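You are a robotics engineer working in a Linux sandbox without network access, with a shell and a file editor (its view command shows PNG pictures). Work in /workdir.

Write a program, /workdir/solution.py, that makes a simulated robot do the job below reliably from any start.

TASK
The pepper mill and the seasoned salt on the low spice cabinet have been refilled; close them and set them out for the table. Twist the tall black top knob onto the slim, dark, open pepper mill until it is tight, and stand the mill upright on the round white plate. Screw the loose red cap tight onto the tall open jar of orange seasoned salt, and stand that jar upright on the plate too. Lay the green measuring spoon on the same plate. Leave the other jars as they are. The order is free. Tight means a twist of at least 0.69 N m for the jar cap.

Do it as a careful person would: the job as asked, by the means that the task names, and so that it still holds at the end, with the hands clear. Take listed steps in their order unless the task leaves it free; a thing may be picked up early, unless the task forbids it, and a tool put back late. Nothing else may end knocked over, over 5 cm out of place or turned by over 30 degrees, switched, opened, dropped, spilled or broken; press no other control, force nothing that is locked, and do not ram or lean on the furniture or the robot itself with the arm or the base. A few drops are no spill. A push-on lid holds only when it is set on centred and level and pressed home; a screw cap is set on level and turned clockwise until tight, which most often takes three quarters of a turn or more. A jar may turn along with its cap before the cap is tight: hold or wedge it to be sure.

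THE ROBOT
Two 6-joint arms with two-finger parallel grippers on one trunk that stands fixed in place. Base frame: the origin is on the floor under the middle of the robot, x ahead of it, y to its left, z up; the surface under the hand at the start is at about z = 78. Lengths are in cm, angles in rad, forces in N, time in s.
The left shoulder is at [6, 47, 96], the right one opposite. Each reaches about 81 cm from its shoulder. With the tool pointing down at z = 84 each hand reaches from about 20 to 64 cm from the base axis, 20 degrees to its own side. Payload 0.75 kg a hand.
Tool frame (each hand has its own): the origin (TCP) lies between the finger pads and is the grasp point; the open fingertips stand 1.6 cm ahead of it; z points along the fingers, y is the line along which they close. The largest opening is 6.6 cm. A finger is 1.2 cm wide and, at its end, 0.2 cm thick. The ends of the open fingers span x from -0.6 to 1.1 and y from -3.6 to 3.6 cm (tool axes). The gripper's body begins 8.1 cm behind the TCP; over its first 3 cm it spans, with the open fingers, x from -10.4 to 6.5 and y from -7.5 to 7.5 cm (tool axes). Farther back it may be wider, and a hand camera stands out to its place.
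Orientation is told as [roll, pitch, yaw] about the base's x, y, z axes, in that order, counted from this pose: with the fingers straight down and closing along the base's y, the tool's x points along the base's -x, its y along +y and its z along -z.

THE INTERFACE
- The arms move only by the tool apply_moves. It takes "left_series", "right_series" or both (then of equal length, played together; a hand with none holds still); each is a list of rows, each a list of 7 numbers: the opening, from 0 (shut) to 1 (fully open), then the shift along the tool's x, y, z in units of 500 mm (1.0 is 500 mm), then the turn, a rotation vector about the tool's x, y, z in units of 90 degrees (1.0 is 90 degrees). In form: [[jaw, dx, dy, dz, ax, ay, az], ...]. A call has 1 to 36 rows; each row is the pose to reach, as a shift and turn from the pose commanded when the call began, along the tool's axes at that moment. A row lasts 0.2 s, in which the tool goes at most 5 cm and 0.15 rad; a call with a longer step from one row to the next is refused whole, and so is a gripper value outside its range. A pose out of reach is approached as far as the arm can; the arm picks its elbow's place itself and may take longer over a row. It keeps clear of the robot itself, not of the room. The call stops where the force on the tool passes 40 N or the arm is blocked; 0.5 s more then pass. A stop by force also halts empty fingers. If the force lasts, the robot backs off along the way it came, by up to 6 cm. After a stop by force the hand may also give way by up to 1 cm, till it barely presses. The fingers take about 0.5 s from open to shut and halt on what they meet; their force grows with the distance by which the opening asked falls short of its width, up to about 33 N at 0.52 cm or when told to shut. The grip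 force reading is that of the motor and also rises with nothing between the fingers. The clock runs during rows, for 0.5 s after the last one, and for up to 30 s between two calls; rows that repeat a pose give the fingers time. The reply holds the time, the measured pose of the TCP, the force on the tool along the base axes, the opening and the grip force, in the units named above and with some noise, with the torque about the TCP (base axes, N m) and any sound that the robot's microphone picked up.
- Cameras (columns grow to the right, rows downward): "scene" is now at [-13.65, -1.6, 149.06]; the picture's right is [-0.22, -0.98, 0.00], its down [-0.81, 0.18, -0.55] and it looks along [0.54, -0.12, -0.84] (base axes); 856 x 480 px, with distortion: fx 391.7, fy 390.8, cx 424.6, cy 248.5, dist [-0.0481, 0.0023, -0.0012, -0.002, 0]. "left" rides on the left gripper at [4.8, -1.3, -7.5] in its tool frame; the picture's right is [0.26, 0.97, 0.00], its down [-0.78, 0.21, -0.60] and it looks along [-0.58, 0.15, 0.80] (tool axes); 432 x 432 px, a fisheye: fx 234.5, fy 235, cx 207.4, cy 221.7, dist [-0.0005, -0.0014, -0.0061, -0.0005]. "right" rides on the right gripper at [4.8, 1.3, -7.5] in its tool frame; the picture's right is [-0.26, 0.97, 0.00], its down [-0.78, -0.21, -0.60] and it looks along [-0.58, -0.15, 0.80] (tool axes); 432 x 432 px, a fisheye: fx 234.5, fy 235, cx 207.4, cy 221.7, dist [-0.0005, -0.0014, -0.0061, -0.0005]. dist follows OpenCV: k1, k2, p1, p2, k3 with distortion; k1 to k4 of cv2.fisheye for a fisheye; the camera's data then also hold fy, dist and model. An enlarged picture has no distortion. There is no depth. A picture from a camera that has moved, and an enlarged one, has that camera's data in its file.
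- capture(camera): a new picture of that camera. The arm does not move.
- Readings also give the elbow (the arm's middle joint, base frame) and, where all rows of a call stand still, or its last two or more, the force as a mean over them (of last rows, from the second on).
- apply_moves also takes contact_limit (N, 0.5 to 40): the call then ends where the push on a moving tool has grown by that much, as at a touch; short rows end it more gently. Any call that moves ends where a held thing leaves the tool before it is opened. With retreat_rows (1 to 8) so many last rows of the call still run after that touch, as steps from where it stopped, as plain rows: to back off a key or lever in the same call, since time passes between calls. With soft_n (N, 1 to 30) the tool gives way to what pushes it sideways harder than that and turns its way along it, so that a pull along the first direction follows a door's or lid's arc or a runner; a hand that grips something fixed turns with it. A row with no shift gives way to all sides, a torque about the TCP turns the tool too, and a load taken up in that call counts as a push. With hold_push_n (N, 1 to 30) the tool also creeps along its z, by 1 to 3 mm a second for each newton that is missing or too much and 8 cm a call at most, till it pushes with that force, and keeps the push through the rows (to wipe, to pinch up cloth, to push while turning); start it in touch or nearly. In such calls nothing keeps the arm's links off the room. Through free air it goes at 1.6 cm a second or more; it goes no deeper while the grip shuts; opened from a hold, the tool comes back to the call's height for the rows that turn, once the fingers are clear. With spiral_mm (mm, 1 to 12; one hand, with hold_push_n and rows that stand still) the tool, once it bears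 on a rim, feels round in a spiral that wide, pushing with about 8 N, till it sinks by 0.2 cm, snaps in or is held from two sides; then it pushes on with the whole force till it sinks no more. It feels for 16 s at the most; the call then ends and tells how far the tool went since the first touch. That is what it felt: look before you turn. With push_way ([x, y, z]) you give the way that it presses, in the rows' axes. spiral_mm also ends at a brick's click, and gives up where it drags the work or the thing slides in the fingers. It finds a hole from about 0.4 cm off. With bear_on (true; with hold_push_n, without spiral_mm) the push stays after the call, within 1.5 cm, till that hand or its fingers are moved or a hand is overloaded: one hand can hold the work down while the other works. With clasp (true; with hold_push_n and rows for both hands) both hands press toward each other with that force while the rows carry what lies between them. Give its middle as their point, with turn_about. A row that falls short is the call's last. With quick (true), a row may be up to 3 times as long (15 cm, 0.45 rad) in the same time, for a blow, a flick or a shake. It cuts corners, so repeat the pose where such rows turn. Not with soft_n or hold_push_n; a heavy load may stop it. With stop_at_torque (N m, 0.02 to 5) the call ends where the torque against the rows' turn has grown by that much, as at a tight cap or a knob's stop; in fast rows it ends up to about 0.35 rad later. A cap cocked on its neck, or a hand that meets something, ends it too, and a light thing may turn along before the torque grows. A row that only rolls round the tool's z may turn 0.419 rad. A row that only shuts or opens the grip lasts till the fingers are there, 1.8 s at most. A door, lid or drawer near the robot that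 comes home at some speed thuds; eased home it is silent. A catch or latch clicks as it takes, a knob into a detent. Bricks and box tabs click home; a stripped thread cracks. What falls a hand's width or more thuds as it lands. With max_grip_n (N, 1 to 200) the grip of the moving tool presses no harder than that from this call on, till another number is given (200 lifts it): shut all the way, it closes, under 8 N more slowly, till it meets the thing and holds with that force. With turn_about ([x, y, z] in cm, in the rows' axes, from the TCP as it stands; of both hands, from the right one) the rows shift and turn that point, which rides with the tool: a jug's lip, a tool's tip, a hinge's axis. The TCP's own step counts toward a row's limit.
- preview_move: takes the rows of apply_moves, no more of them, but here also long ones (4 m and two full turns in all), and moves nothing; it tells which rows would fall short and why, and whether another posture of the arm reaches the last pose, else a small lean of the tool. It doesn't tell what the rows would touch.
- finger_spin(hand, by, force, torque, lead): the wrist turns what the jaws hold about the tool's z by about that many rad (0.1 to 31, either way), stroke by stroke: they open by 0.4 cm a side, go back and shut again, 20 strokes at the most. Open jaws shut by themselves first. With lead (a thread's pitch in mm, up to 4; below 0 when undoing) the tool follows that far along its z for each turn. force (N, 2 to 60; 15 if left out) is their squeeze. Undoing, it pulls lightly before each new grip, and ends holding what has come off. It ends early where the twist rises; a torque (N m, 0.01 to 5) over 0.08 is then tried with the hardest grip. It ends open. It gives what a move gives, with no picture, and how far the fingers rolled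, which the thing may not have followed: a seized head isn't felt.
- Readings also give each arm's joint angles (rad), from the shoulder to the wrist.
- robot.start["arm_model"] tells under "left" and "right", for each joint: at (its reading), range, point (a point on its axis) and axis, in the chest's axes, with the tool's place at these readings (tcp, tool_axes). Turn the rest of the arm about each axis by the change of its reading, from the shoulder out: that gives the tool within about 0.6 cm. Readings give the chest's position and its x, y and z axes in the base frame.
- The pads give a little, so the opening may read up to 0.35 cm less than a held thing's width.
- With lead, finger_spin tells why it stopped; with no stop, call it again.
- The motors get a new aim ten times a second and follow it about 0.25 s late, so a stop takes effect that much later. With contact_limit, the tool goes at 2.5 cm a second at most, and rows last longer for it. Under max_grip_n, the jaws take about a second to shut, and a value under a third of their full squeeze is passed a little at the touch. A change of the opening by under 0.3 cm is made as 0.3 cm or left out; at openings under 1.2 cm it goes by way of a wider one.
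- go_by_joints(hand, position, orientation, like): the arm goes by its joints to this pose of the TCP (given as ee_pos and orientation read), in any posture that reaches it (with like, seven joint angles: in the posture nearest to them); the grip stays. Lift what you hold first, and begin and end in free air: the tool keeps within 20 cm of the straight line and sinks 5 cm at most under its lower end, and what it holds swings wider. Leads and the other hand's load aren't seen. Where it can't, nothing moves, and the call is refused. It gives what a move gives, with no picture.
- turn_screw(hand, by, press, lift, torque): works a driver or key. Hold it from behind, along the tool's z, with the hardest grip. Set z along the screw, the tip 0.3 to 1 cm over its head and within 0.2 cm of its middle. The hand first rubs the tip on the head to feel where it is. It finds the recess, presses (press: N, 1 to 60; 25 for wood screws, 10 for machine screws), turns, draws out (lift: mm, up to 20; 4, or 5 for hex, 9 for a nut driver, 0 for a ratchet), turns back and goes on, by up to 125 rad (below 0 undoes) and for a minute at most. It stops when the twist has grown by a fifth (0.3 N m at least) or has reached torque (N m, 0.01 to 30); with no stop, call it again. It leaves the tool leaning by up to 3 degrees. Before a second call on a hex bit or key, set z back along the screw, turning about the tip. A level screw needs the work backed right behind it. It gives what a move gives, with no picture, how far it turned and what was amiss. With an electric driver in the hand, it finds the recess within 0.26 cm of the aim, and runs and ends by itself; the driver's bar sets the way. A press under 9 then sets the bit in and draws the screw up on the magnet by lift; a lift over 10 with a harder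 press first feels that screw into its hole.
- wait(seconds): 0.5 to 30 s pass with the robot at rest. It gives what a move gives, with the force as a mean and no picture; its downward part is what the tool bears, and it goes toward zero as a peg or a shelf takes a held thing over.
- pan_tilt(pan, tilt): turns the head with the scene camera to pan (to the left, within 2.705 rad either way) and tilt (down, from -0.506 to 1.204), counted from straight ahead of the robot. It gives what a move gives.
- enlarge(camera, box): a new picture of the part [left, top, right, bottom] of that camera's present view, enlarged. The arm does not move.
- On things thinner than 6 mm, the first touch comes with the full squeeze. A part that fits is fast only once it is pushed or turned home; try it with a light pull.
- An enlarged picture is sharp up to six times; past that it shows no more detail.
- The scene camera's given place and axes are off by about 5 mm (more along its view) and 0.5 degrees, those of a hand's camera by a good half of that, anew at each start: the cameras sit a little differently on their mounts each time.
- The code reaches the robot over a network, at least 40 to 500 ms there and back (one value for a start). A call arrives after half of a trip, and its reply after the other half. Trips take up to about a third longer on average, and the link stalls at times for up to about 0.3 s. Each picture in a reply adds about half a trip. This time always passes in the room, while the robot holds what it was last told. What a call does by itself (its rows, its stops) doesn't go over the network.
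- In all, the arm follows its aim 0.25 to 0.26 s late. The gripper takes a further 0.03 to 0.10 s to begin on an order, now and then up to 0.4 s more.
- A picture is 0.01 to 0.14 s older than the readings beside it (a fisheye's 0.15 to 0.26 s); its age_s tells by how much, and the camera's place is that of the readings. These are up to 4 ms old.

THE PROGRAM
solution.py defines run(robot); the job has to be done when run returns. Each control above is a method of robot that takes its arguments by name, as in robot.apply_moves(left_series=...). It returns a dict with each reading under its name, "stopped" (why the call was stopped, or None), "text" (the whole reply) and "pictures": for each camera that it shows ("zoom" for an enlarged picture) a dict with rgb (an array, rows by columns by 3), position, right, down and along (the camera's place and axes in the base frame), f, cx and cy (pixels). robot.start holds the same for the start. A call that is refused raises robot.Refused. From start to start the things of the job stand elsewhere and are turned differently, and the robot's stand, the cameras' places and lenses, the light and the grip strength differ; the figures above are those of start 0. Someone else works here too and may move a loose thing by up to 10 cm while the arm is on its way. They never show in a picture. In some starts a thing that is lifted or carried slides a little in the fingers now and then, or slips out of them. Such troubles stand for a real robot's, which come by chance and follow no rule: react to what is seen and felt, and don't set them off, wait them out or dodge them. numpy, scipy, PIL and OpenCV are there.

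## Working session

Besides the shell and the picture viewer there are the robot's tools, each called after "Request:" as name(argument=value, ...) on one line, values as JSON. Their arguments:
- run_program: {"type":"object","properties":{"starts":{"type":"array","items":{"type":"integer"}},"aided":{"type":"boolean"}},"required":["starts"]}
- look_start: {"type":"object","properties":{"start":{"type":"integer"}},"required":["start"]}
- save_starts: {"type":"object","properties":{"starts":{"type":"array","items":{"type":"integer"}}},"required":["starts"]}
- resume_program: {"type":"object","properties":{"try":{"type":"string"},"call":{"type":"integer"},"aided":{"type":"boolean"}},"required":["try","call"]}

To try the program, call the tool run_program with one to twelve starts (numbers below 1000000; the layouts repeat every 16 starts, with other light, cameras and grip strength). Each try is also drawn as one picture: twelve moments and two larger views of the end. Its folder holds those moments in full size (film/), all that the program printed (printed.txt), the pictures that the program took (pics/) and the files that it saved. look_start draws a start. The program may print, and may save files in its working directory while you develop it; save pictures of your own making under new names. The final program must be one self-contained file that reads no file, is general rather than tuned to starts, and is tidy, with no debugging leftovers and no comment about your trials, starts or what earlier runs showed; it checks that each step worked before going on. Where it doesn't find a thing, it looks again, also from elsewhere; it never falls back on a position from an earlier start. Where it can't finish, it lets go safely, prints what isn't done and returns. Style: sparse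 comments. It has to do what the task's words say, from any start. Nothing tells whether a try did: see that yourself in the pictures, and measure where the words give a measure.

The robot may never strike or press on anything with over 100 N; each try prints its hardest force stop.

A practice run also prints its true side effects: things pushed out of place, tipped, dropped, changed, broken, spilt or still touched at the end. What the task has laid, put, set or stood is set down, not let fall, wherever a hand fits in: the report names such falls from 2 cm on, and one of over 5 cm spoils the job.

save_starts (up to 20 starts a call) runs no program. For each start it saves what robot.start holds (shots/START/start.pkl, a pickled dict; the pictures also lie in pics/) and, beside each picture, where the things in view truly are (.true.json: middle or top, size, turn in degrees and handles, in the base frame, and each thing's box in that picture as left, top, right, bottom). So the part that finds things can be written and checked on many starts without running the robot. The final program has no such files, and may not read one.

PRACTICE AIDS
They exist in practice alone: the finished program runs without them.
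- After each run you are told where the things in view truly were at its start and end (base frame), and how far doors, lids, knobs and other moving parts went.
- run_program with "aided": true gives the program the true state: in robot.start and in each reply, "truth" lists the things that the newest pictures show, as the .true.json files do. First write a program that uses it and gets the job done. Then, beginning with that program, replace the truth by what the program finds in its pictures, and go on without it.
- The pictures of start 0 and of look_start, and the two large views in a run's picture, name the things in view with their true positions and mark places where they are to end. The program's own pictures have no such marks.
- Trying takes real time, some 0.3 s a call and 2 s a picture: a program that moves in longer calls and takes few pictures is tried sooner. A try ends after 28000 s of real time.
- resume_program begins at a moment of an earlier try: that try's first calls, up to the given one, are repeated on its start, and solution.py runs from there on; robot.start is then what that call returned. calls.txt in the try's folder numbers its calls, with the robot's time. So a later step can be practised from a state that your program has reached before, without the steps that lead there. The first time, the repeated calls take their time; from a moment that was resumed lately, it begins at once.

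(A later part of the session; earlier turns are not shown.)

Request:
run_program(starts=[0,3,7,9,12,15], aided=true)

```text
start 0: the program ran to its end; ended at 787 s after 436 calls; force stops 0; side effects: none; picture: runs/017_start0/film.png
truly, at the start (base frame, cm): peppercorns jar middle [32.3, 0.2, 84.2], turned -82.0 degrees; dinner plate middle [51.0, 0.0, 79.2], turned -90.0 degrees; seasoned salt jar middle [31.8, 8.7, 86.4], turned 114.0 degrees; teaspoon measure middle [26.4, -23.1, 78.4], turned -17.0 degrees; jar cap middle [45.0, -22.0, 93.5], turned -72.0 degrees; jar cap middle [27.0, 2.0, 79.8], turned -90.0 degrees; spray cap middle [27.0, -34.0, 97.0], turned -75.0 degrees; jar cap middle [28.0, 17.0, 79.1], turned -90.0 degrees; meat tenderizer jar middle [45.0, -22.0, 86.1], turned -72.0 degrees; cooking spray can middle [27.0, -34.0, 88.0], turned -75.0 degrees; jar cap middle [53.0, -25.4, 94.5], turned -72.0 degrees; jar cap middle [43.0, -36.8, 97.0], turned -72.0 degrees; jar cap middle [30.0, -38.9, 89.5], turned -72.0 degrees; ranch mix box middle [62.1, -18.4, 103.3], turned -90.0 degrees; minced onion jar middle [53.0, -25.4, 86.6], turned -72.0 degrees; garlic powder jar middle [63.7, -13.8, 105.6], turned -57.0 degrees
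truly, at the end (base frame, cm): peppercorns jar middle [54.6, -3.9, 84.8], turned -156.0 degrees; dinner plate middle [50.8, -0.3, 79.2], turned -91.0 degrees; seasoned salt jar middle [47.8, 2.8, 87.0], turned 97.0 degrees; teaspoon measure middle [50.8, -1.4, 79.0], turned 45.0 degrees; spray cap middle [27.0, -34.0, 97.0], turned -75.0 degrees; jar cap middle [30.0, -38.9, 89.5], turned -72.0 degrees; cooking spray can middle [27.0, -34.0, 88.0], turned -75.0 degrees; jar cap middle [43.0, -36.8, 97.0], turned -72.0 degrees; jar cap middle [33.0, -43.0, 85.7], turned -72.0 degrees; popcorn salt jar middle [30.0, -38.9, 84.1], turned -72.0 degrees; jar cap middle [45.0, -22.0, 93.5], turned -72.0 degrees; steak seasoning jar middle [43.0, -36.8, 87.9], turned -72.0 degrees; white pepper jar middle [33.0, -43.0, 82.1], turned -72.0 degrees; jar cap middle [53.0, -40.9, 96.5], turned -72.0 degrees; jar cap middle [53.0, -25.4, 94.5], turned -72.0 degrees; meat tenderizer jar middle [45.0, -22.0, 86.1], turned -72.0 degrees
truly, parts that move: wide spice cabinet drawer slides from 0 (shut) to 300 (open) mm: 0 at the start, 0 to 0 on the way, 0 at the end

start 3: the program ran to its end; ended at 2145 s after 947 calls; force stops 1, the hardest at 46 N; side effects: teaspoon tipped; teaspoon on the floor; dinner plate was pushed out of place; teaspoon was dropped, not set down; picture: runs/017_start3/film.png
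truly, at the start (base frame, cm): peppercorns jar middle [30.9, -11.2, 84.2], turned 136.0 degrees; dinner plate middle [51.0, -5.0, 79.2], turned -90.0 degrees; seasoned salt jar middle [39.5, 16.6, 86.4], turned 4.0 degrees; teaspoon measure middle [30.2, -29.3, 78.4], turned 177.0 degrees; jar cap middle [28.0, 12.0, 79.1], turned -90.0 degrees; jar cap middle [45.0, -27.0, 93.5], turned -72.0 degrees; jar cap middle [27.0, -3.0, 79.8], turned -90.0 degrees; spray cap middle [27.0, -39.0, 97.0], turned -75.0 degrees; celery salt jar middle [63.7, 0.0, 106.0], turned -45.0 degrees; jar cap middle [63.7, 0.0, 111.1], turned -45.0 degrees; meat tenderizer jar middle [45.0, -27.0, 86.1], turned -72.0 degrees; onion salt jar middle [63.7, 5.1, 120.5], turned -52.0 degrees; jar cap middle [53.0, -30.4, 94.5], turned -72.0 degrees; bay leaves jar middle [63.7, -5.6, 106.0], turned -48.0 degrees; jar cap middle [63.7, -5.6, 111.0], turned -48.0 degrees; garlic pepper jar middle [63.4, -0.4, 121.4], turned -58.0 degrees
truly, at the end (base frame, cm): peppercorns jar middle [59.0, -18.3, 84.8], turned 54.0 degrees; dinner plate middle [56.1, -15.3, 79.2], turned -87.0 degrees; seasoned salt jar middle [53.1, -11.5, 87.0], turned -17.0 degrees; spray cap middle [27.0, -39.0, 97.0], turned -75.0 degrees; jar cap middle [30.0, -43.9, 89.5], turned -72.0 degrees; cooking spray can middle [27.0, -39.0, 88.0], turned -75.0 degrees; jar cap middle [43.0, -41.8, 97.0], turned -72.0 degrees; jar cap middle [44.9, -27.0, 93.5], turned -70.0 degrees; popcorn salt jar middle [30.0, -43.9, 84.1], turned -72.0 degrees; jar cap middle [33.0, -48.0, 85.7], turned -72.0 degrees; steak seasoning jar middle [43.0, -41.8, 87.9], turned -72.0 degrees; jar cap middle [53.1, -31.3, 94.5], turned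 -77.0 degrees; meat tenderizer jar middle [44.9, -27.0, 86.1], turned -70.0 degrees; jar cap middle [53.0, -45.9, 96.5], turned -72.0 degrees; minced onion jar middle [53.1, -31.3, 86.6], turned -77.0 degrees; parmesan jar middle [53.0, -45.9, 87.6], turned -72.0 degrees
the spoon wasn't caught
the spoon slipped out of the right hand
the right arm was stopped: stopped in row 9 (right hand): the held thing left the tool; the commanded pose is now the measured one
the plate has moved
no way to go on
no way to go on
no way to go on
no way to go on
no way to go on
no way to go on
no way to go on
not done: lay the spoon

start 7: the program ran to its end; ended at 823 s after 470 calls; force stops 0; side effects: none; picture: runs/017_start7/film.png
truly, at the start (base frame, cm): peppercorns jar middle [32.8, -12.0, 84.2], turned 169.0 degrees; dinner plate middle [52.7, 2.6, 79.2], turned 87.0 degrees; seasoned salt jar middle [32.2, 3.6, 86.4], turned 72.0 degrees; teaspoon measure middle [28.5, -28.2, 78.4], turned -151.0 degrees; jar cap middle [45.0, -27.0, 93.5], turned -72.0 degrees; spray cap middle [27.0, -39.0, 97.0], turned -75.0 degrees; jar cap middle [28.0, 12.0, 79.1], turned -90.0 degrees; meat tenderizer jar middle [45.0, -27.0, 86.1], turned -72.0 degrees; jar cap middle [27.0, -3.0, 79.8], turned -90.0 degrees; jar cap middle [53.0, -30.4, 94.5], turned -72.0 degrees; jar cap middle [43.0, -41.8, 97.0], turned -72.0 degrees; cooking spray can middle [27.0, -39.0, 88.0], turned -75.0 degrees; ranch mix box middle [62.1, -23.3, 103.3], turned -90.0 degrees; garlic powder jar middle [63.7, -18.7, 105.6], turned -57.0 degrees; jar cap middle [30.0, -43.9, 89.5], turned -72.0 degrees; minced onion jar middle [53.0, -30.4, 86.6], turned -72.0 degrees
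truly, at the end (base frame, cm): peppercorns jar middle [56.3, -1.0, 84.8], turned 133.0 degrees; dinner plate middle [52.7, 2.6, 79.2], turned 87.0 degrees; seasoned salt jar middle [50.2, 5.5, 87.0], turned 87.0 degrees; teaspoon measure middle [51.5, 0.2, 79.3], turned 45.0 degrees; spray cap middle [27.0, -39.0, 97.0], turned -75.0 degrees; jar cap middle [30.0, -43.9, 89.5], turned -72.0 degrees; cooking spray can middle [27.0, -39.0, 88.0], turned -75.0 degrees; jar cap middle [43.0, -41.8, 97.0], turned -72.0 degrees; jar cap middle [45.0, -27.0, 93.5], turned -72.0 degrees; popcorn salt jar middle [30.0, -43.9, 84.1], turned -72.0 degrees; jar cap middle [33.0, -48.0, 85.7], turned -72.0 degrees; steak seasoning jar middle [43.0, -41.8, 87.9], turned -72.0 degrees; white pepper jar middle [33.0, -48.0, 82.1], turned -72.0 degrees; jar cap middle [53.0, -30.4, 94.5], turned -72.0 degrees; meat tenderizer jar middle [45.0, -27.0, 86.1], turned -72.0 degrees; jar cap middle [53.0, -45.9, 96.5], turned -72.0 degrees

start 9: the program ran to its end; ended at 806 s after 455 calls; force stops 0; side effects: none; picture: runs/017_start9/film.png
truly, at the start (base frame, cm): peppercorns jar middle [33.6, -12.0, 84.2], turned 63.0 degrees; dinner plate middle [51.0, -5.0, 79.2], turned -90.0 degrees; seasoned salt jar middle [29.2, 4.3, 86.4], turned -29.0 degrees; teaspoon measure middle [25.8, -12.7, 78.4], turned -70.0 degrees; jar cap middle [45.0, -27.0, 93.5], turned -72.0 degrees; spray cap middle [27.0, -39.0, 97.0], turned -75.0 degrees; jar cap middle [28.0, 12.0, 79.1], turned -90.0 degrees; jar cap middle [27.0, -3.0, 79.8], turned -90.0 degrees; meat tenderizer jar middle [45.0, -27.0, 86.1], turned -72.0 degrees; jar cap middle [53.0, -30.4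, 94.5], turned -72.0 degrees; jar cap middle [43.0, -41.8, 97.0], turned -72.0 degrees; cooking spray can middle [27.0, -39.0, 88.0], turned -75.0 degrees; jar cap middle [30.0, -43.9, 89.5], turned -72.0 degrees; ranch mix box middle [62.1, -23.3, 103.3], turned -90.0 degrees; garlic powder jar middle [63.7, -18.7, 105.6], turned -57.0 degrees; jar cap middle [63.7, -18.7, 110.3], turned -57.0 degrees
truly, at the end (base frame, cm): peppercorns jar middle [52.6, -10.5, 84.8], turned 27.0 degrees; dinner plate middle [51.0, -5.5, 79.2], turned -90.0 degrees; seasoned salt jar middle [48.1, -2.5, 87.0], turned -45.0 degrees; teaspoon measure middle [51.3, -6.7, 79.0], turned -136.0 degrees; spray cap middle [27.0, -39.0, 97.0], turned -75.0 degrees; jar cap middle [30.0, -43.9, 89.5], turned -72.0 degrees; cooking spray can middle [27.0, -39.0, 88.0], turned -75.0 degrees; jar cap middle [43.0, -41.8, 97.0], turned -72.0 degrees; jar cap middle [45.0, -27.0, 93.5], turned -72.0 degrees; popcorn salt jar middle [30.0, -43.9, 84.1], turned -72.0 degrees; steak seasoning jar middle [43.0, -41.8, 87.9], turned -72.0 degrees; jar cap middle [53.0, -30.4, 94.5], turned -72.0 degrees; meat tenderizer jar middle [45.0, -27.0, 86.1], turned -72.0 degrees; jar cap middle [53.0, -45.9, 96.5], turned -72.0 degrees; minced onion jar middle [53.0, -30.4, 86.6], turned -72.0 degrees; parmesan jar middle [53.0, -45.9, 87.6], turned -72.0 degrees
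truly, parts that move: wide spice cabinet drawer slides from 0 (shut) to 300 (open) mm: 0 at the start, 0 to 0 on the way, 0 at the end
the pepper mill has moved

start 12: the program ran to its end; ended at 526 s after 317 calls; force stops 0; side effects: peppercorns tipped; picture: runs/017_start12/film.png
truly, at the start (base frame, cm): peppercorns jar middle [28.7, -10.8, 84.2], turned 31.0 degrees; dinner plate middle [51.0, -5.0, 79.2], turned -90.0 degrees; seasoned salt jar middle [36.1, 14.1, 86.4], turned -64.0 degrees; teaspoon measure middle [25.2, -21.9, 78.3], turned 22.0 degrees; jar cap middle [45.0, -27.0, 93.5], turned -72.0 degrees; spray cap middle [27.0, -39.0, 97.0], turned -75.0 degrees; jar cap middle [28.0, 12.0, 79.1], turned -90.0 degrees; jar cap middle [43.0, -41.8, 97.0], turned -72.0 degrees; jar cap middle [53.0, -30.4, 94.5], turned -72.0 degrees; jar cap middle [27.0, -3.0, 79.8], turned -90.0 degrees; meat tenderizer jar middle [45.0, -27.0, 86.1], turned -72.0 degrees; jar cap middle [63.7, -18.8, 110.3], turned -57.0 degrees; ranch mix box middle [62.1, -23.4, 103.3], turned -90.0 degrees; cooking spray can middle [27.0, -39.0, 88.0], turned -75.0 degrees; garlic powder jar middle [63.7, -18.8, 105.6], turned -57.0 degrees; chili powder jar middle [63.6, -16.5, 120.8], turned -70.0 degrees
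truly, at the end (base frame, cm): 
truly, parts that move: wide spice cabinet drawer slides from 0 (shut) to 300 (open) mm: 0 at the start, 0 to 0 on the way, 0 at the end
apply_moves was refused: row 16 steps farther than a row can; nothing moved
apply_moves was refused: row 16 steps farther than a row can; nothing moved
no way to go on
no way to go on
no way to go on
no way to go on
no way to go on
no way to go on
no way to go on
no way to go on
no way to go on
not done: tighten the pepper mill
not done: stand the pepper mill

start 15: the program ran to its end; ended at 678 s after 414 calls; force stops 0; side effects: none; picture: runs/017_start15/film.png
truly, at the start (base frame, cm): peppercorns jar middle [38.6, 7.6, 84.2], turned -20.0 degrees; dinner plate middle [56.0, 0.0, 79.2], turned -90.0 degrees; seasoned salt jar middle [31.8, 8.2, 86.4], turned 98.0 degrees; teaspoon measure middle [31.7, -20.8, 78.4], turned -99.0 degrees; jar cap middle [50.0, -22.0, 93.5], turned -72.0 degrees; spray cap middle [32.0, -34.0, 97.0], turned -75.0 degrees; jar cap middle [33.0, 17.0, 79.1], turned -90.0 degrees; jar cap middle [32.0, 2.0, 79.8], turned -90.0 degrees; meat tenderizer jar middle [50.0, -22.0, 86.1], turned -72.0 degrees; cooking spray can middle [32.0, -34.0, 88.0], turned -75.0 degrees; jar cap middle [58.0, -25.4, 94.5], turned -72.0 degrees; jar cap middle [48.0, -36.8, 97.0], turned -72.0 degrees; jar cap middle [35.0, -38.9, 89.5], turned -72.0 degrees; minced onion jar middle [58.0, -25.4, 86.6], turned -72.0 degrees; steak seasoning jar middle [48.0, -36.8, 87.9], turned -72.0 degrees; ranch mix box middle [67.1, -18.3, 103.3], turned -90.0 degrees
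truly, at the end (base frame, cm): peppercorns jar middle [57.1, -4.8, 84.8], turned -35.0 degrees; dinner plate middle [56.0, 0.0, 79.2], turned -90.0 degrees; seasoned salt jar middle [53.2, 3.3, 87.0], turned 83.0 degrees; teaspoon measure middle [54.4, -2.4, 79.4], turned 43.0 degrees; spray cap middle [32.0, -34.0, 97.0], turned -75.0 degrees; jar cap middle [35.0, -38.9, 89.5], turned -72.0 degrees; cooking spray can middle [32.0, -34.0, 88.0], turned -75.0 degrees; jar cap middle [48.0, -36.8, 97.0], turned -72.0 degrees; popcorn salt jar middle [35.0, -38.9, 84.1], turned -72.0 degrees; jar cap middle [38.0, -43.0, 85.7], turned -72.0 degrees; white pepper jar middle [38.0, -43.0, 82.1], turned -72.0 degrees; jar cap middle [50.0, -22.0, 93.5], turned -72.0 degrees; steak seasoning jar middle [48.0, -36.8, 87.9], turned -72.0 degrees; jar cap middle [58.0, -40.9, 96.5], turned -72.0 degrees; meat tenderizer jar middle [50.0, -22.0, 86.1], turned -72.0 degrees; jar cap middle [58.0, -25.4, 94.5], turned -72.0 degrees
truly, parts that move: wide spice cabinet drawer slides from 0 (shut) to 300 (open) mm: 0 at the start, 0 to 0 on the way, 0 at the end
the pepper mill has moved
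```

```bash
cd /workdir; tail -n +8 runs/017_start3/notes.txt | cut -c1-200 | head -90
```

```text
STEP 127.2 lay spoon
  !! 142.8 apply_moves stopped in row 1 (right hand): the force on the tool passed its limit at 46 N (the readings are from after the stop); the commanded pose is now the measured one
grasp spoon right pitch 62 miss [0.04 0.04 0.43] width 1.5 spoon [30.2, -29.7, 78.7] yaw 164 tilt 41
TROUBLE 142.8 the spoon wasn't caught
  refit spoon [ 29.43 -30.3   78.  ] moved [-0.31 -0.86  0.  ] 0.72 48
STEP 153.8 lay spoon
grasp spoon right pitch 62 miss [0.05 0.11 0.25] width 1.2 spoon [30.1, -30.2, 78.5] yaw 167 tilt 16
TROUBLE 169.8 the spoon slipped out of the right hand
  search spoon [ 25.75 -13.98  78.  ] [0. 0. 1.] 0.14 0.17 96
  search spoon [ 21.02 -14.16  78.  ] [ 0. -0.  1.] 0.15 0.14 79
  search spoon [ 25.75 -13.98  78.  ] [0. 0. 1.] 0.14 0.17 96
  search spoon [ 21.02 -14.16  78.  ] [ 0. -0.  1.] 0.15 0.14 79
  !! 212.8 apply_moves heard: thud, thud, thud
  !! 212.8 apply_moves stopped in row 9 (right hand): the held thing left the tool; the commanded pose is now the measured one
TROUBLE 212.8 the right arm was stopped: stopped in row 9 (right hand): the held thing left the tool; the commanded pose is now the measured one
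STEP 308.0 close salt jar
grasp red cap left pitch 90 miss [ 0.   -0.03  0.02] width 4.9 red cap [28.0, 12.0, 79.2] yaw -90 tilt 0
  grip red cap [-0.03 -0.02  2.  ] change [-0.03 -0.02 -0.02] turn [ 0. -0.  0.] 0.74 28
  rings [ 0.   -0.03 16.8 ] 0.39
    1.2 [ 0.01  0.05 -1.25] red cap [39.5, 16.7, 94.7] yaw -59 tilt 0 | salt jar [39.5, 16.6, 86.4] yaw 4 tilt 0
    1.9 [ 0.12  0.05 -1.72] red cap [39.6, 16.7, 94.3] yaw -58 tilt 0 | salt jar [39.7, 16.6, 86.4] yaw 2 tilt 0
STEP 465.6 close pepper mill
grasp knob right pitch 90 miss [0.11 0.31 0.13] width 3.15 knob [27.1, -2.9, 79.8] yaw -90 tilt 0
  grip knob [0.18 0.03 3.18] change [-0.16  0.02  0.05] turn [-0. -0.  0.] 0.77 35
  rings [0.25 0.1  8.77] 1.29
    1.2 [ 0.29  0.35 -0.09] knob [31.3, -10.9, 92.2] yaw -120 tilt 1 | pepper mill [30.9, -10.9, 84.2] yaw 136 tilt 2
  grip knob [ 0.29 -0.05  3.03] change [ 0.11 -0.08 -0.15] turn [-0. -0.  0.] 0.77 35
  rings [-0.02  0.08  8.77] 1.22
    1.2 [-0.08  0.08 -1.33] knob [31.0, -10.9, 90.8] yaw -120 tilt 3 | pepper mill [30.9, -11.1, 84.2] yaw 136 tilt 0
    3.2 [ 0.12  0.06 -2.88] knob [31.1, -11.0, 89.3] yaw -120 tilt 4 | pepper mill [30.9, -11.2, 84.3] yaw 135 tilt 4
  refit pepper mill [ 30.06 -11.73  78.  ] moved [-0.4  -0.54 -0.  ] 0.73 50
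STEP 664.0 tighten pepper mill
  refit pepper mill [ 30.05 -11.61  78.  ] moved [-0.    0.11  0.  ] 0.45 48
grasp pepper mill left pitch 10 miss [ 0.11 -0.18  0.2 ] width 3.55 pepper mill [30.8, -11.6, 84.2] yaw 135 tilt 0
  top [-0.13 -0.16  0.04] 0.59 36
stroke 3.19 33.0 idle 0.02 knob [30.6, -11.7, 89.3] yaw -121 tilt 1 | pepper mill [30.6, -11.8, 84.3] yaw 135 tilt 1
  255 0.31 drift 0.21 top -15.0 z 89.0 ves 135.0 tilt 1
  258 0.25 drift 0.21 top -18.0 z 89.0 ves 135.0 tilt 1
  261 0.30 drift 0.21 top -21.0 z 89.0 ves 135.0 tilt 1
  264 0.29 drift 0.21 top -24.0 z 88.9 ves 135.0 tilt 1
  267 0.31 drift 0.21 top -26.0 z 88.9 ves 135.0 tilt 1
  270 0.34 drift 0.21 top -30.0 z 88.9 ves 135.0 tilt 1
  273 0.43 drift 0.18 top -32.0 z 88.9 ves 134.0 tilt 1
  276 0.39 drift 0.21 top -35.0 z 88.9 ves 130.0 tilt 1
  279 0.41 drift 0.21 top -38.0 z 88.9 ves 128.0 tilt 1
  282 0.33 drift 0.28 top -41.0 z 88.9 ves 124.0 tilt 1
  -> True 282 knob [30.7, -11.8, 88.9] yaw -41 tilt 0 | pepper mill [30.7, -11.8, 84.2] yaw 124 tilt 0
STEP 860.3 tighten salt jar
  refit salt jar [39.37 16.84 78.  ] moved [ 0.3   0.55 -0.  ] 0.38 48
grasp salt jar right pitch 10 miss [-0.17  0.01 -0.42] width 5.49 salt jar [39.7, 16.7, 86.6] yaw 2 tilt 0
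  top [ 0.12 -0.17 -0.08] 0.81 26
stroke 4.94 33.0 idle 0.03 red cap [39.7, 16.8, 94.3] yaw -58 tilt 0 | salt jar [39.7, 16.8, 86.4] yaw 2 tilt 0
  249 0.41 drift 0.06 top 54.0 z 94.0 ves 2.0 tilt 0
  252 0.60 drift 0.09 top 52.0 z 94.0 ves 2.0 tilt 0
  255 0.73 drift 0.09 top 50.0 z 94.0 ves 2.0 tilt 0
  258 0.86 drift 0.09 top 47.0 z 94.0 ves 2.0 tilt 0
  261 0.89 drift 0.08 top 44.0 z 94.0 ves 2.0 tilt 0
  264 1.04 drift 0.09 top 43.0 z 94.0 ves 2.0 tilt 0
  -> True 264 red cap [39.8, 16.7, 94.0] yaw 43 tilt 0 | salt jar [39.8, 16.7, 86.4] yaw 2 tilt 0
make way ('salt jar', 'left', array([32.,  1., 78.])) 42.1 from 42.0
STEP 1056.8 stand pepper mill
  refit pepper mill [ 30.13 -11.93  78.  ] moved [ 0.09 -0.02 -0.  ] 0.38 48
grasp pepper mill right pitch 30 miss [0.02 0.12 0.08] width 3.55 pepper mill [30.8, -11.7, 84.2] yaw 124 tilt 0
  grip pepper mill [ 5.85 -0.07  4.89] change [-0.15 -0.08  0.96] turn [-0.  0.  0.] 0.67 47
put pepper mill [53.8  -9.05 78.57] miss [ 0.    0.37 -0.14] pepper mill [53.7, -8.2, 84.8] yaw 51 tilt 0
  -> pepper mill [53.7, -8.2, 84.8] yaw 51 tilt 0
  refit pepper mill [53.03 -8.57 78.49] moved [-0.77  0.49 -0.08] 0.82 50
make way ('salt jar', 'left', array([32., -2., 78.])) 28.1 from 28.0
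STEP 1204.4 stand salt jar
  refit salt jar [39.73 16.96 78.  ] moved [ 0.51  0.6  -0.  ] 0.55 48
grasp salt jar right pitch 15 miss [ 0.16  0.03 -0.01] width 5.47 salt jar [40.1, 16.6, 86.4] yaw 1 tilt 0
  grip salt jar [11.83 -0.29  3.76] change [ 1.21 -0.25  0.41] turn [ 0. -0. -0.] 0.55 71
  refit plate [49.91 -5.37 78.  ] moved [-0.39 -0.04  0.  ] 0.08 44
  search plate [ 52.3  -20.61  78.  ] [-0. -0.  1.] 0.05 0.07 23
TROUBLE 1240.3 the plate has moved
  refit plate [50.6  -4.44 78.  ] moved [0.3  0.88 0.  ] 0.05 50
  search plate [ 55.28 -15.51  78.  ] [ 0. -0.  1.] 0.60 0.78 45
  refit salt jar [45.89 -2.24 78.06] moved [-0.85 -0.29 -0.14] 0.65 50
  refit pepper mill [53.69 -7.98 78.56] moved [0.66 0.59 0.06] 0.02 45
  search pepper mill [ 58.02 -18.64  78.57] [0.01 0.01 1.  ] 0.66 0.82 50
make way ('salt jar', 'right', array([32., -5., 78.])) 28.1 from 28.0
STEP 1345.8 stand salt jar
  refit salt jar [46.88 -1.89 77.96] moved [ 0.99  0.35 -0.09] 0.43 48
grasp salt jar right pitch 15 miss [-0.26  0.09 -0.28] width 5.45 salt jar [47.1, -1.9, 86.4] yaw -6 tilt 1
  grip salt jar [10.28 -0.23  4.25] change [ 0.02 -0.29  0.65] turn [ 0.   -1.59 -0.  ] 0.50 85
  refit pepper mill [ 58.18 -18.42  78.33] moved [ 0.16  0.22 -0.25] 0.59 64
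put salt jar [ 53.03 -11.98  78.57] miss [-0.17  0.06 -0.27] salt jar [53.3, -11.5, 87.1] yaw -17 tilt 1
  -> salt jar [53.1, -11.5, 87.0] yaw -17 tilt 0
  refit salt jar [ 52.53 -11.82  78.48] moved [-0.5   0.17 -0.09] 0.60 50
  refit pepper mill [ 58.31 -18.72  78.34] moved [ 0.13 -0.31  0.01] 0.80 50
```

```bash
cd /workdir; tail -n +8 runs/017_start12/notes.txt | cut -c1-200 | head -70
```

```text
STEP 130.2 lay spoon
grasp spoon right pitch 75 miss [-0.12  0.02 -0.12] width 1.06 spoon [25.1, -21.8, 78.3] yaw 22 tilt 7
  grip spoon [1.33 0.05 1.92] change [0.18 0.05 0.19] turn [ 0. -0.  0.] 0.69 70
put spoon [51.03 -5.59 78.59] miss [-0.06  0.05  0.07] spoon [51.0, -6.4, 79.0] yaw 54 tilt 6
  -> spoon [51.0, -6.4, 79.0] yaw 54 tilt 6
STEP 173.0 close salt jar
grasp red cap left pitch 90 miss [-0.02 -0.02 -0.01] width 4.87 red cap [27.9, 12.1, 79.2] yaw -90 tilt 0
  grip red cap [ 0.16 -0.02  1.9 ] change [ 0.13 -0.02 -0.09] turn [ 0. -0.  0.] 0.83 30
  rings [ 0.05 -0.02 16.8 ] 0.58
    1.2 [ 0.04  0.11 -1.25] red cap [36.2, 14.2, 94.6] yaw 1 tilt 0 | salt jar [36.1, 14.1, 86.4] yaw -64 tilt 0
    1.9 [-0.01  0.1  -1.56] red cap [36.2, 14.2, 94.3] yaw 0 tilt 1 | salt jar [36.1, 14.3, 86.4] yaw -63 tilt 1
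  refit salt jar [35.71 14.86 78.  ] moved [-0.13  0.26 -0.  ] 0.91 50
STEP 235.9 close pepper mill
grasp knob right pitch 90 miss [ 0.16 -0.12 -0.15] width 3.19 knob [27.0, -3.0, 79.8] yaw -90 tilt 0
  grip knob [-0.05  0.1   2.95] change [0.02 0.1  0.1 ] turn [-0.  0.  0.] 0.71 29
  rings [0.05 0.12 8.77] 1.38
    1.2 [ 0.08  0.62 -0.11] knob [28.8, -10.1, 92.1] yaw -105 tilt 2 | pepper mill [28.7, -10.4, 84.3] yaw 31 tilt 4
  grip knob [-0.05  0.06  2.9 ] change [-0.   -0.04 -0.05] turn [-0.  0.  0.] 0.71 30
  rings [ 0.02 -0.03  8.77] 1.08
    1.2 [-0.16  0.14 -1.21] knob [28.6, -10.6, 91.2] yaw -86 tilt 47 | pepper mill [29.2, -9.8, 84.3] yaw 33 tilt 9
    3.2 [-0.11  0.12 -3.37] knob [28.5, -10.9, 88.6] yaw -64 tilt 72 | pepper mill [29.5, -8.9, 84.3] yaw 31 tilt 18
  refit pepper mill [ 28.8  -10.08  78.  ] moved [ 0.04  0.2  -0.  ] 0.04 50
  search pepper mill [48.69 20.57 78.  ] [0. 0. 1.] 0.19 0.20 50
  refit pepper mill [ 28.8  -10.08  78.  ] moved [ 0.04  0.2  -0.  ] 0.02 100
  search pepper mill [ 39.95 -38.09  78.  ] [-0.  0.  1.] 0.14 0.13 50
  search pepper mill [34.67  4.08 79.78] [-0.38 -0.93 -0.01] 0.63 0.63 96
STEP 352.5 tighten salt jar
  refit salt jar [35.89 15.19 78.  ] moved [ 0.17  0.32 -0.  ] 0.70 48
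grasp salt jar right pitch 10 miss [ 0.08 -0.23 -1.45] width 5.45 
  top [ 0.2  -0.31 -0.07] 0.74 26
stroke 4.84 33.4 idle 0.03 
  261 0.31 drift 0.12 top None z 0 ves None tilt None
  264 0.44 drift 0.12 top None z 0 ves None tilt None
  267 0.58 drift 0.13 top None z 0 ves None tilt None
  270 0.76 drift 0.13 top None z 0 ves None tilt None
  273 0.83 drift 0.13 top None z 0 ves None tilt None
  276 0.97 drift 0.13 top None z 0 ves None tilt None
  279 1.13 drift 0.13 top None z 0 ves None tilt None
  -> True 279 
  refit salt jar [35.9  14.84 78.  ] moved [ 0.21 -0.18  0.  ] 0.91 50
STEP 469.3 stand salt jar
grasp salt jar right pitch 45 miss [ 0.19 -0.03  0.38] width 5.47 
TROUBLE 495.9 apply_moves was refused: row 16 steps farther than a row can; nothing moved
  refit spoon [50.95 -5.75 78.7 ] moved [0. 0. 0.] 0.00 0
TROUBLE 495.9 apply_moves was refused: row 16 steps farther than a row can; nothing moved
  refit spoon [50.95 -5.75 78.7 ] moved [0. 0. 0.] 0.00 0
  grip salt jar [8.3  0.18 8.55] change [0.11 0.12 0.08] turn [ 0.  0. -0.] 0.58 92
put salt jar [47.56 -1.87 78.57] miss [0.27 0.07 0.09] salt jar [47.9, -2.5, 87.0] yaw -33 tilt 0
  -> salt jar [47.9, -2.5, 87.0] yaw -33 tilt 0
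  refit salt jar [47.8  -1.82 78.59] moved [0.24 0.06 0.02] 0.62 50
make way None inf from 28.0
TROUBLE 522.9 no way to go on
make way None inf from 28.0
TROUBLE 522.9 no way to go on
make way None inf from 28.0
TROUBLE 522.9 no way to go on
make way None inf from 28.0
TROUBLE 522.9 no way to go on
make way None inf from 28.0
TROUBLE 522.9 no way to go on
make way None inf from 28.0
TROUBLE 522.9 no way to go on
make way None inf from 28.0
TROUBLE 522.9 no way to go on
make way None inf from 28.0
TROUBLE 522.9 no way to go on
make way None inf from 28.0
TROUBLE 522.9 no way to go on
```

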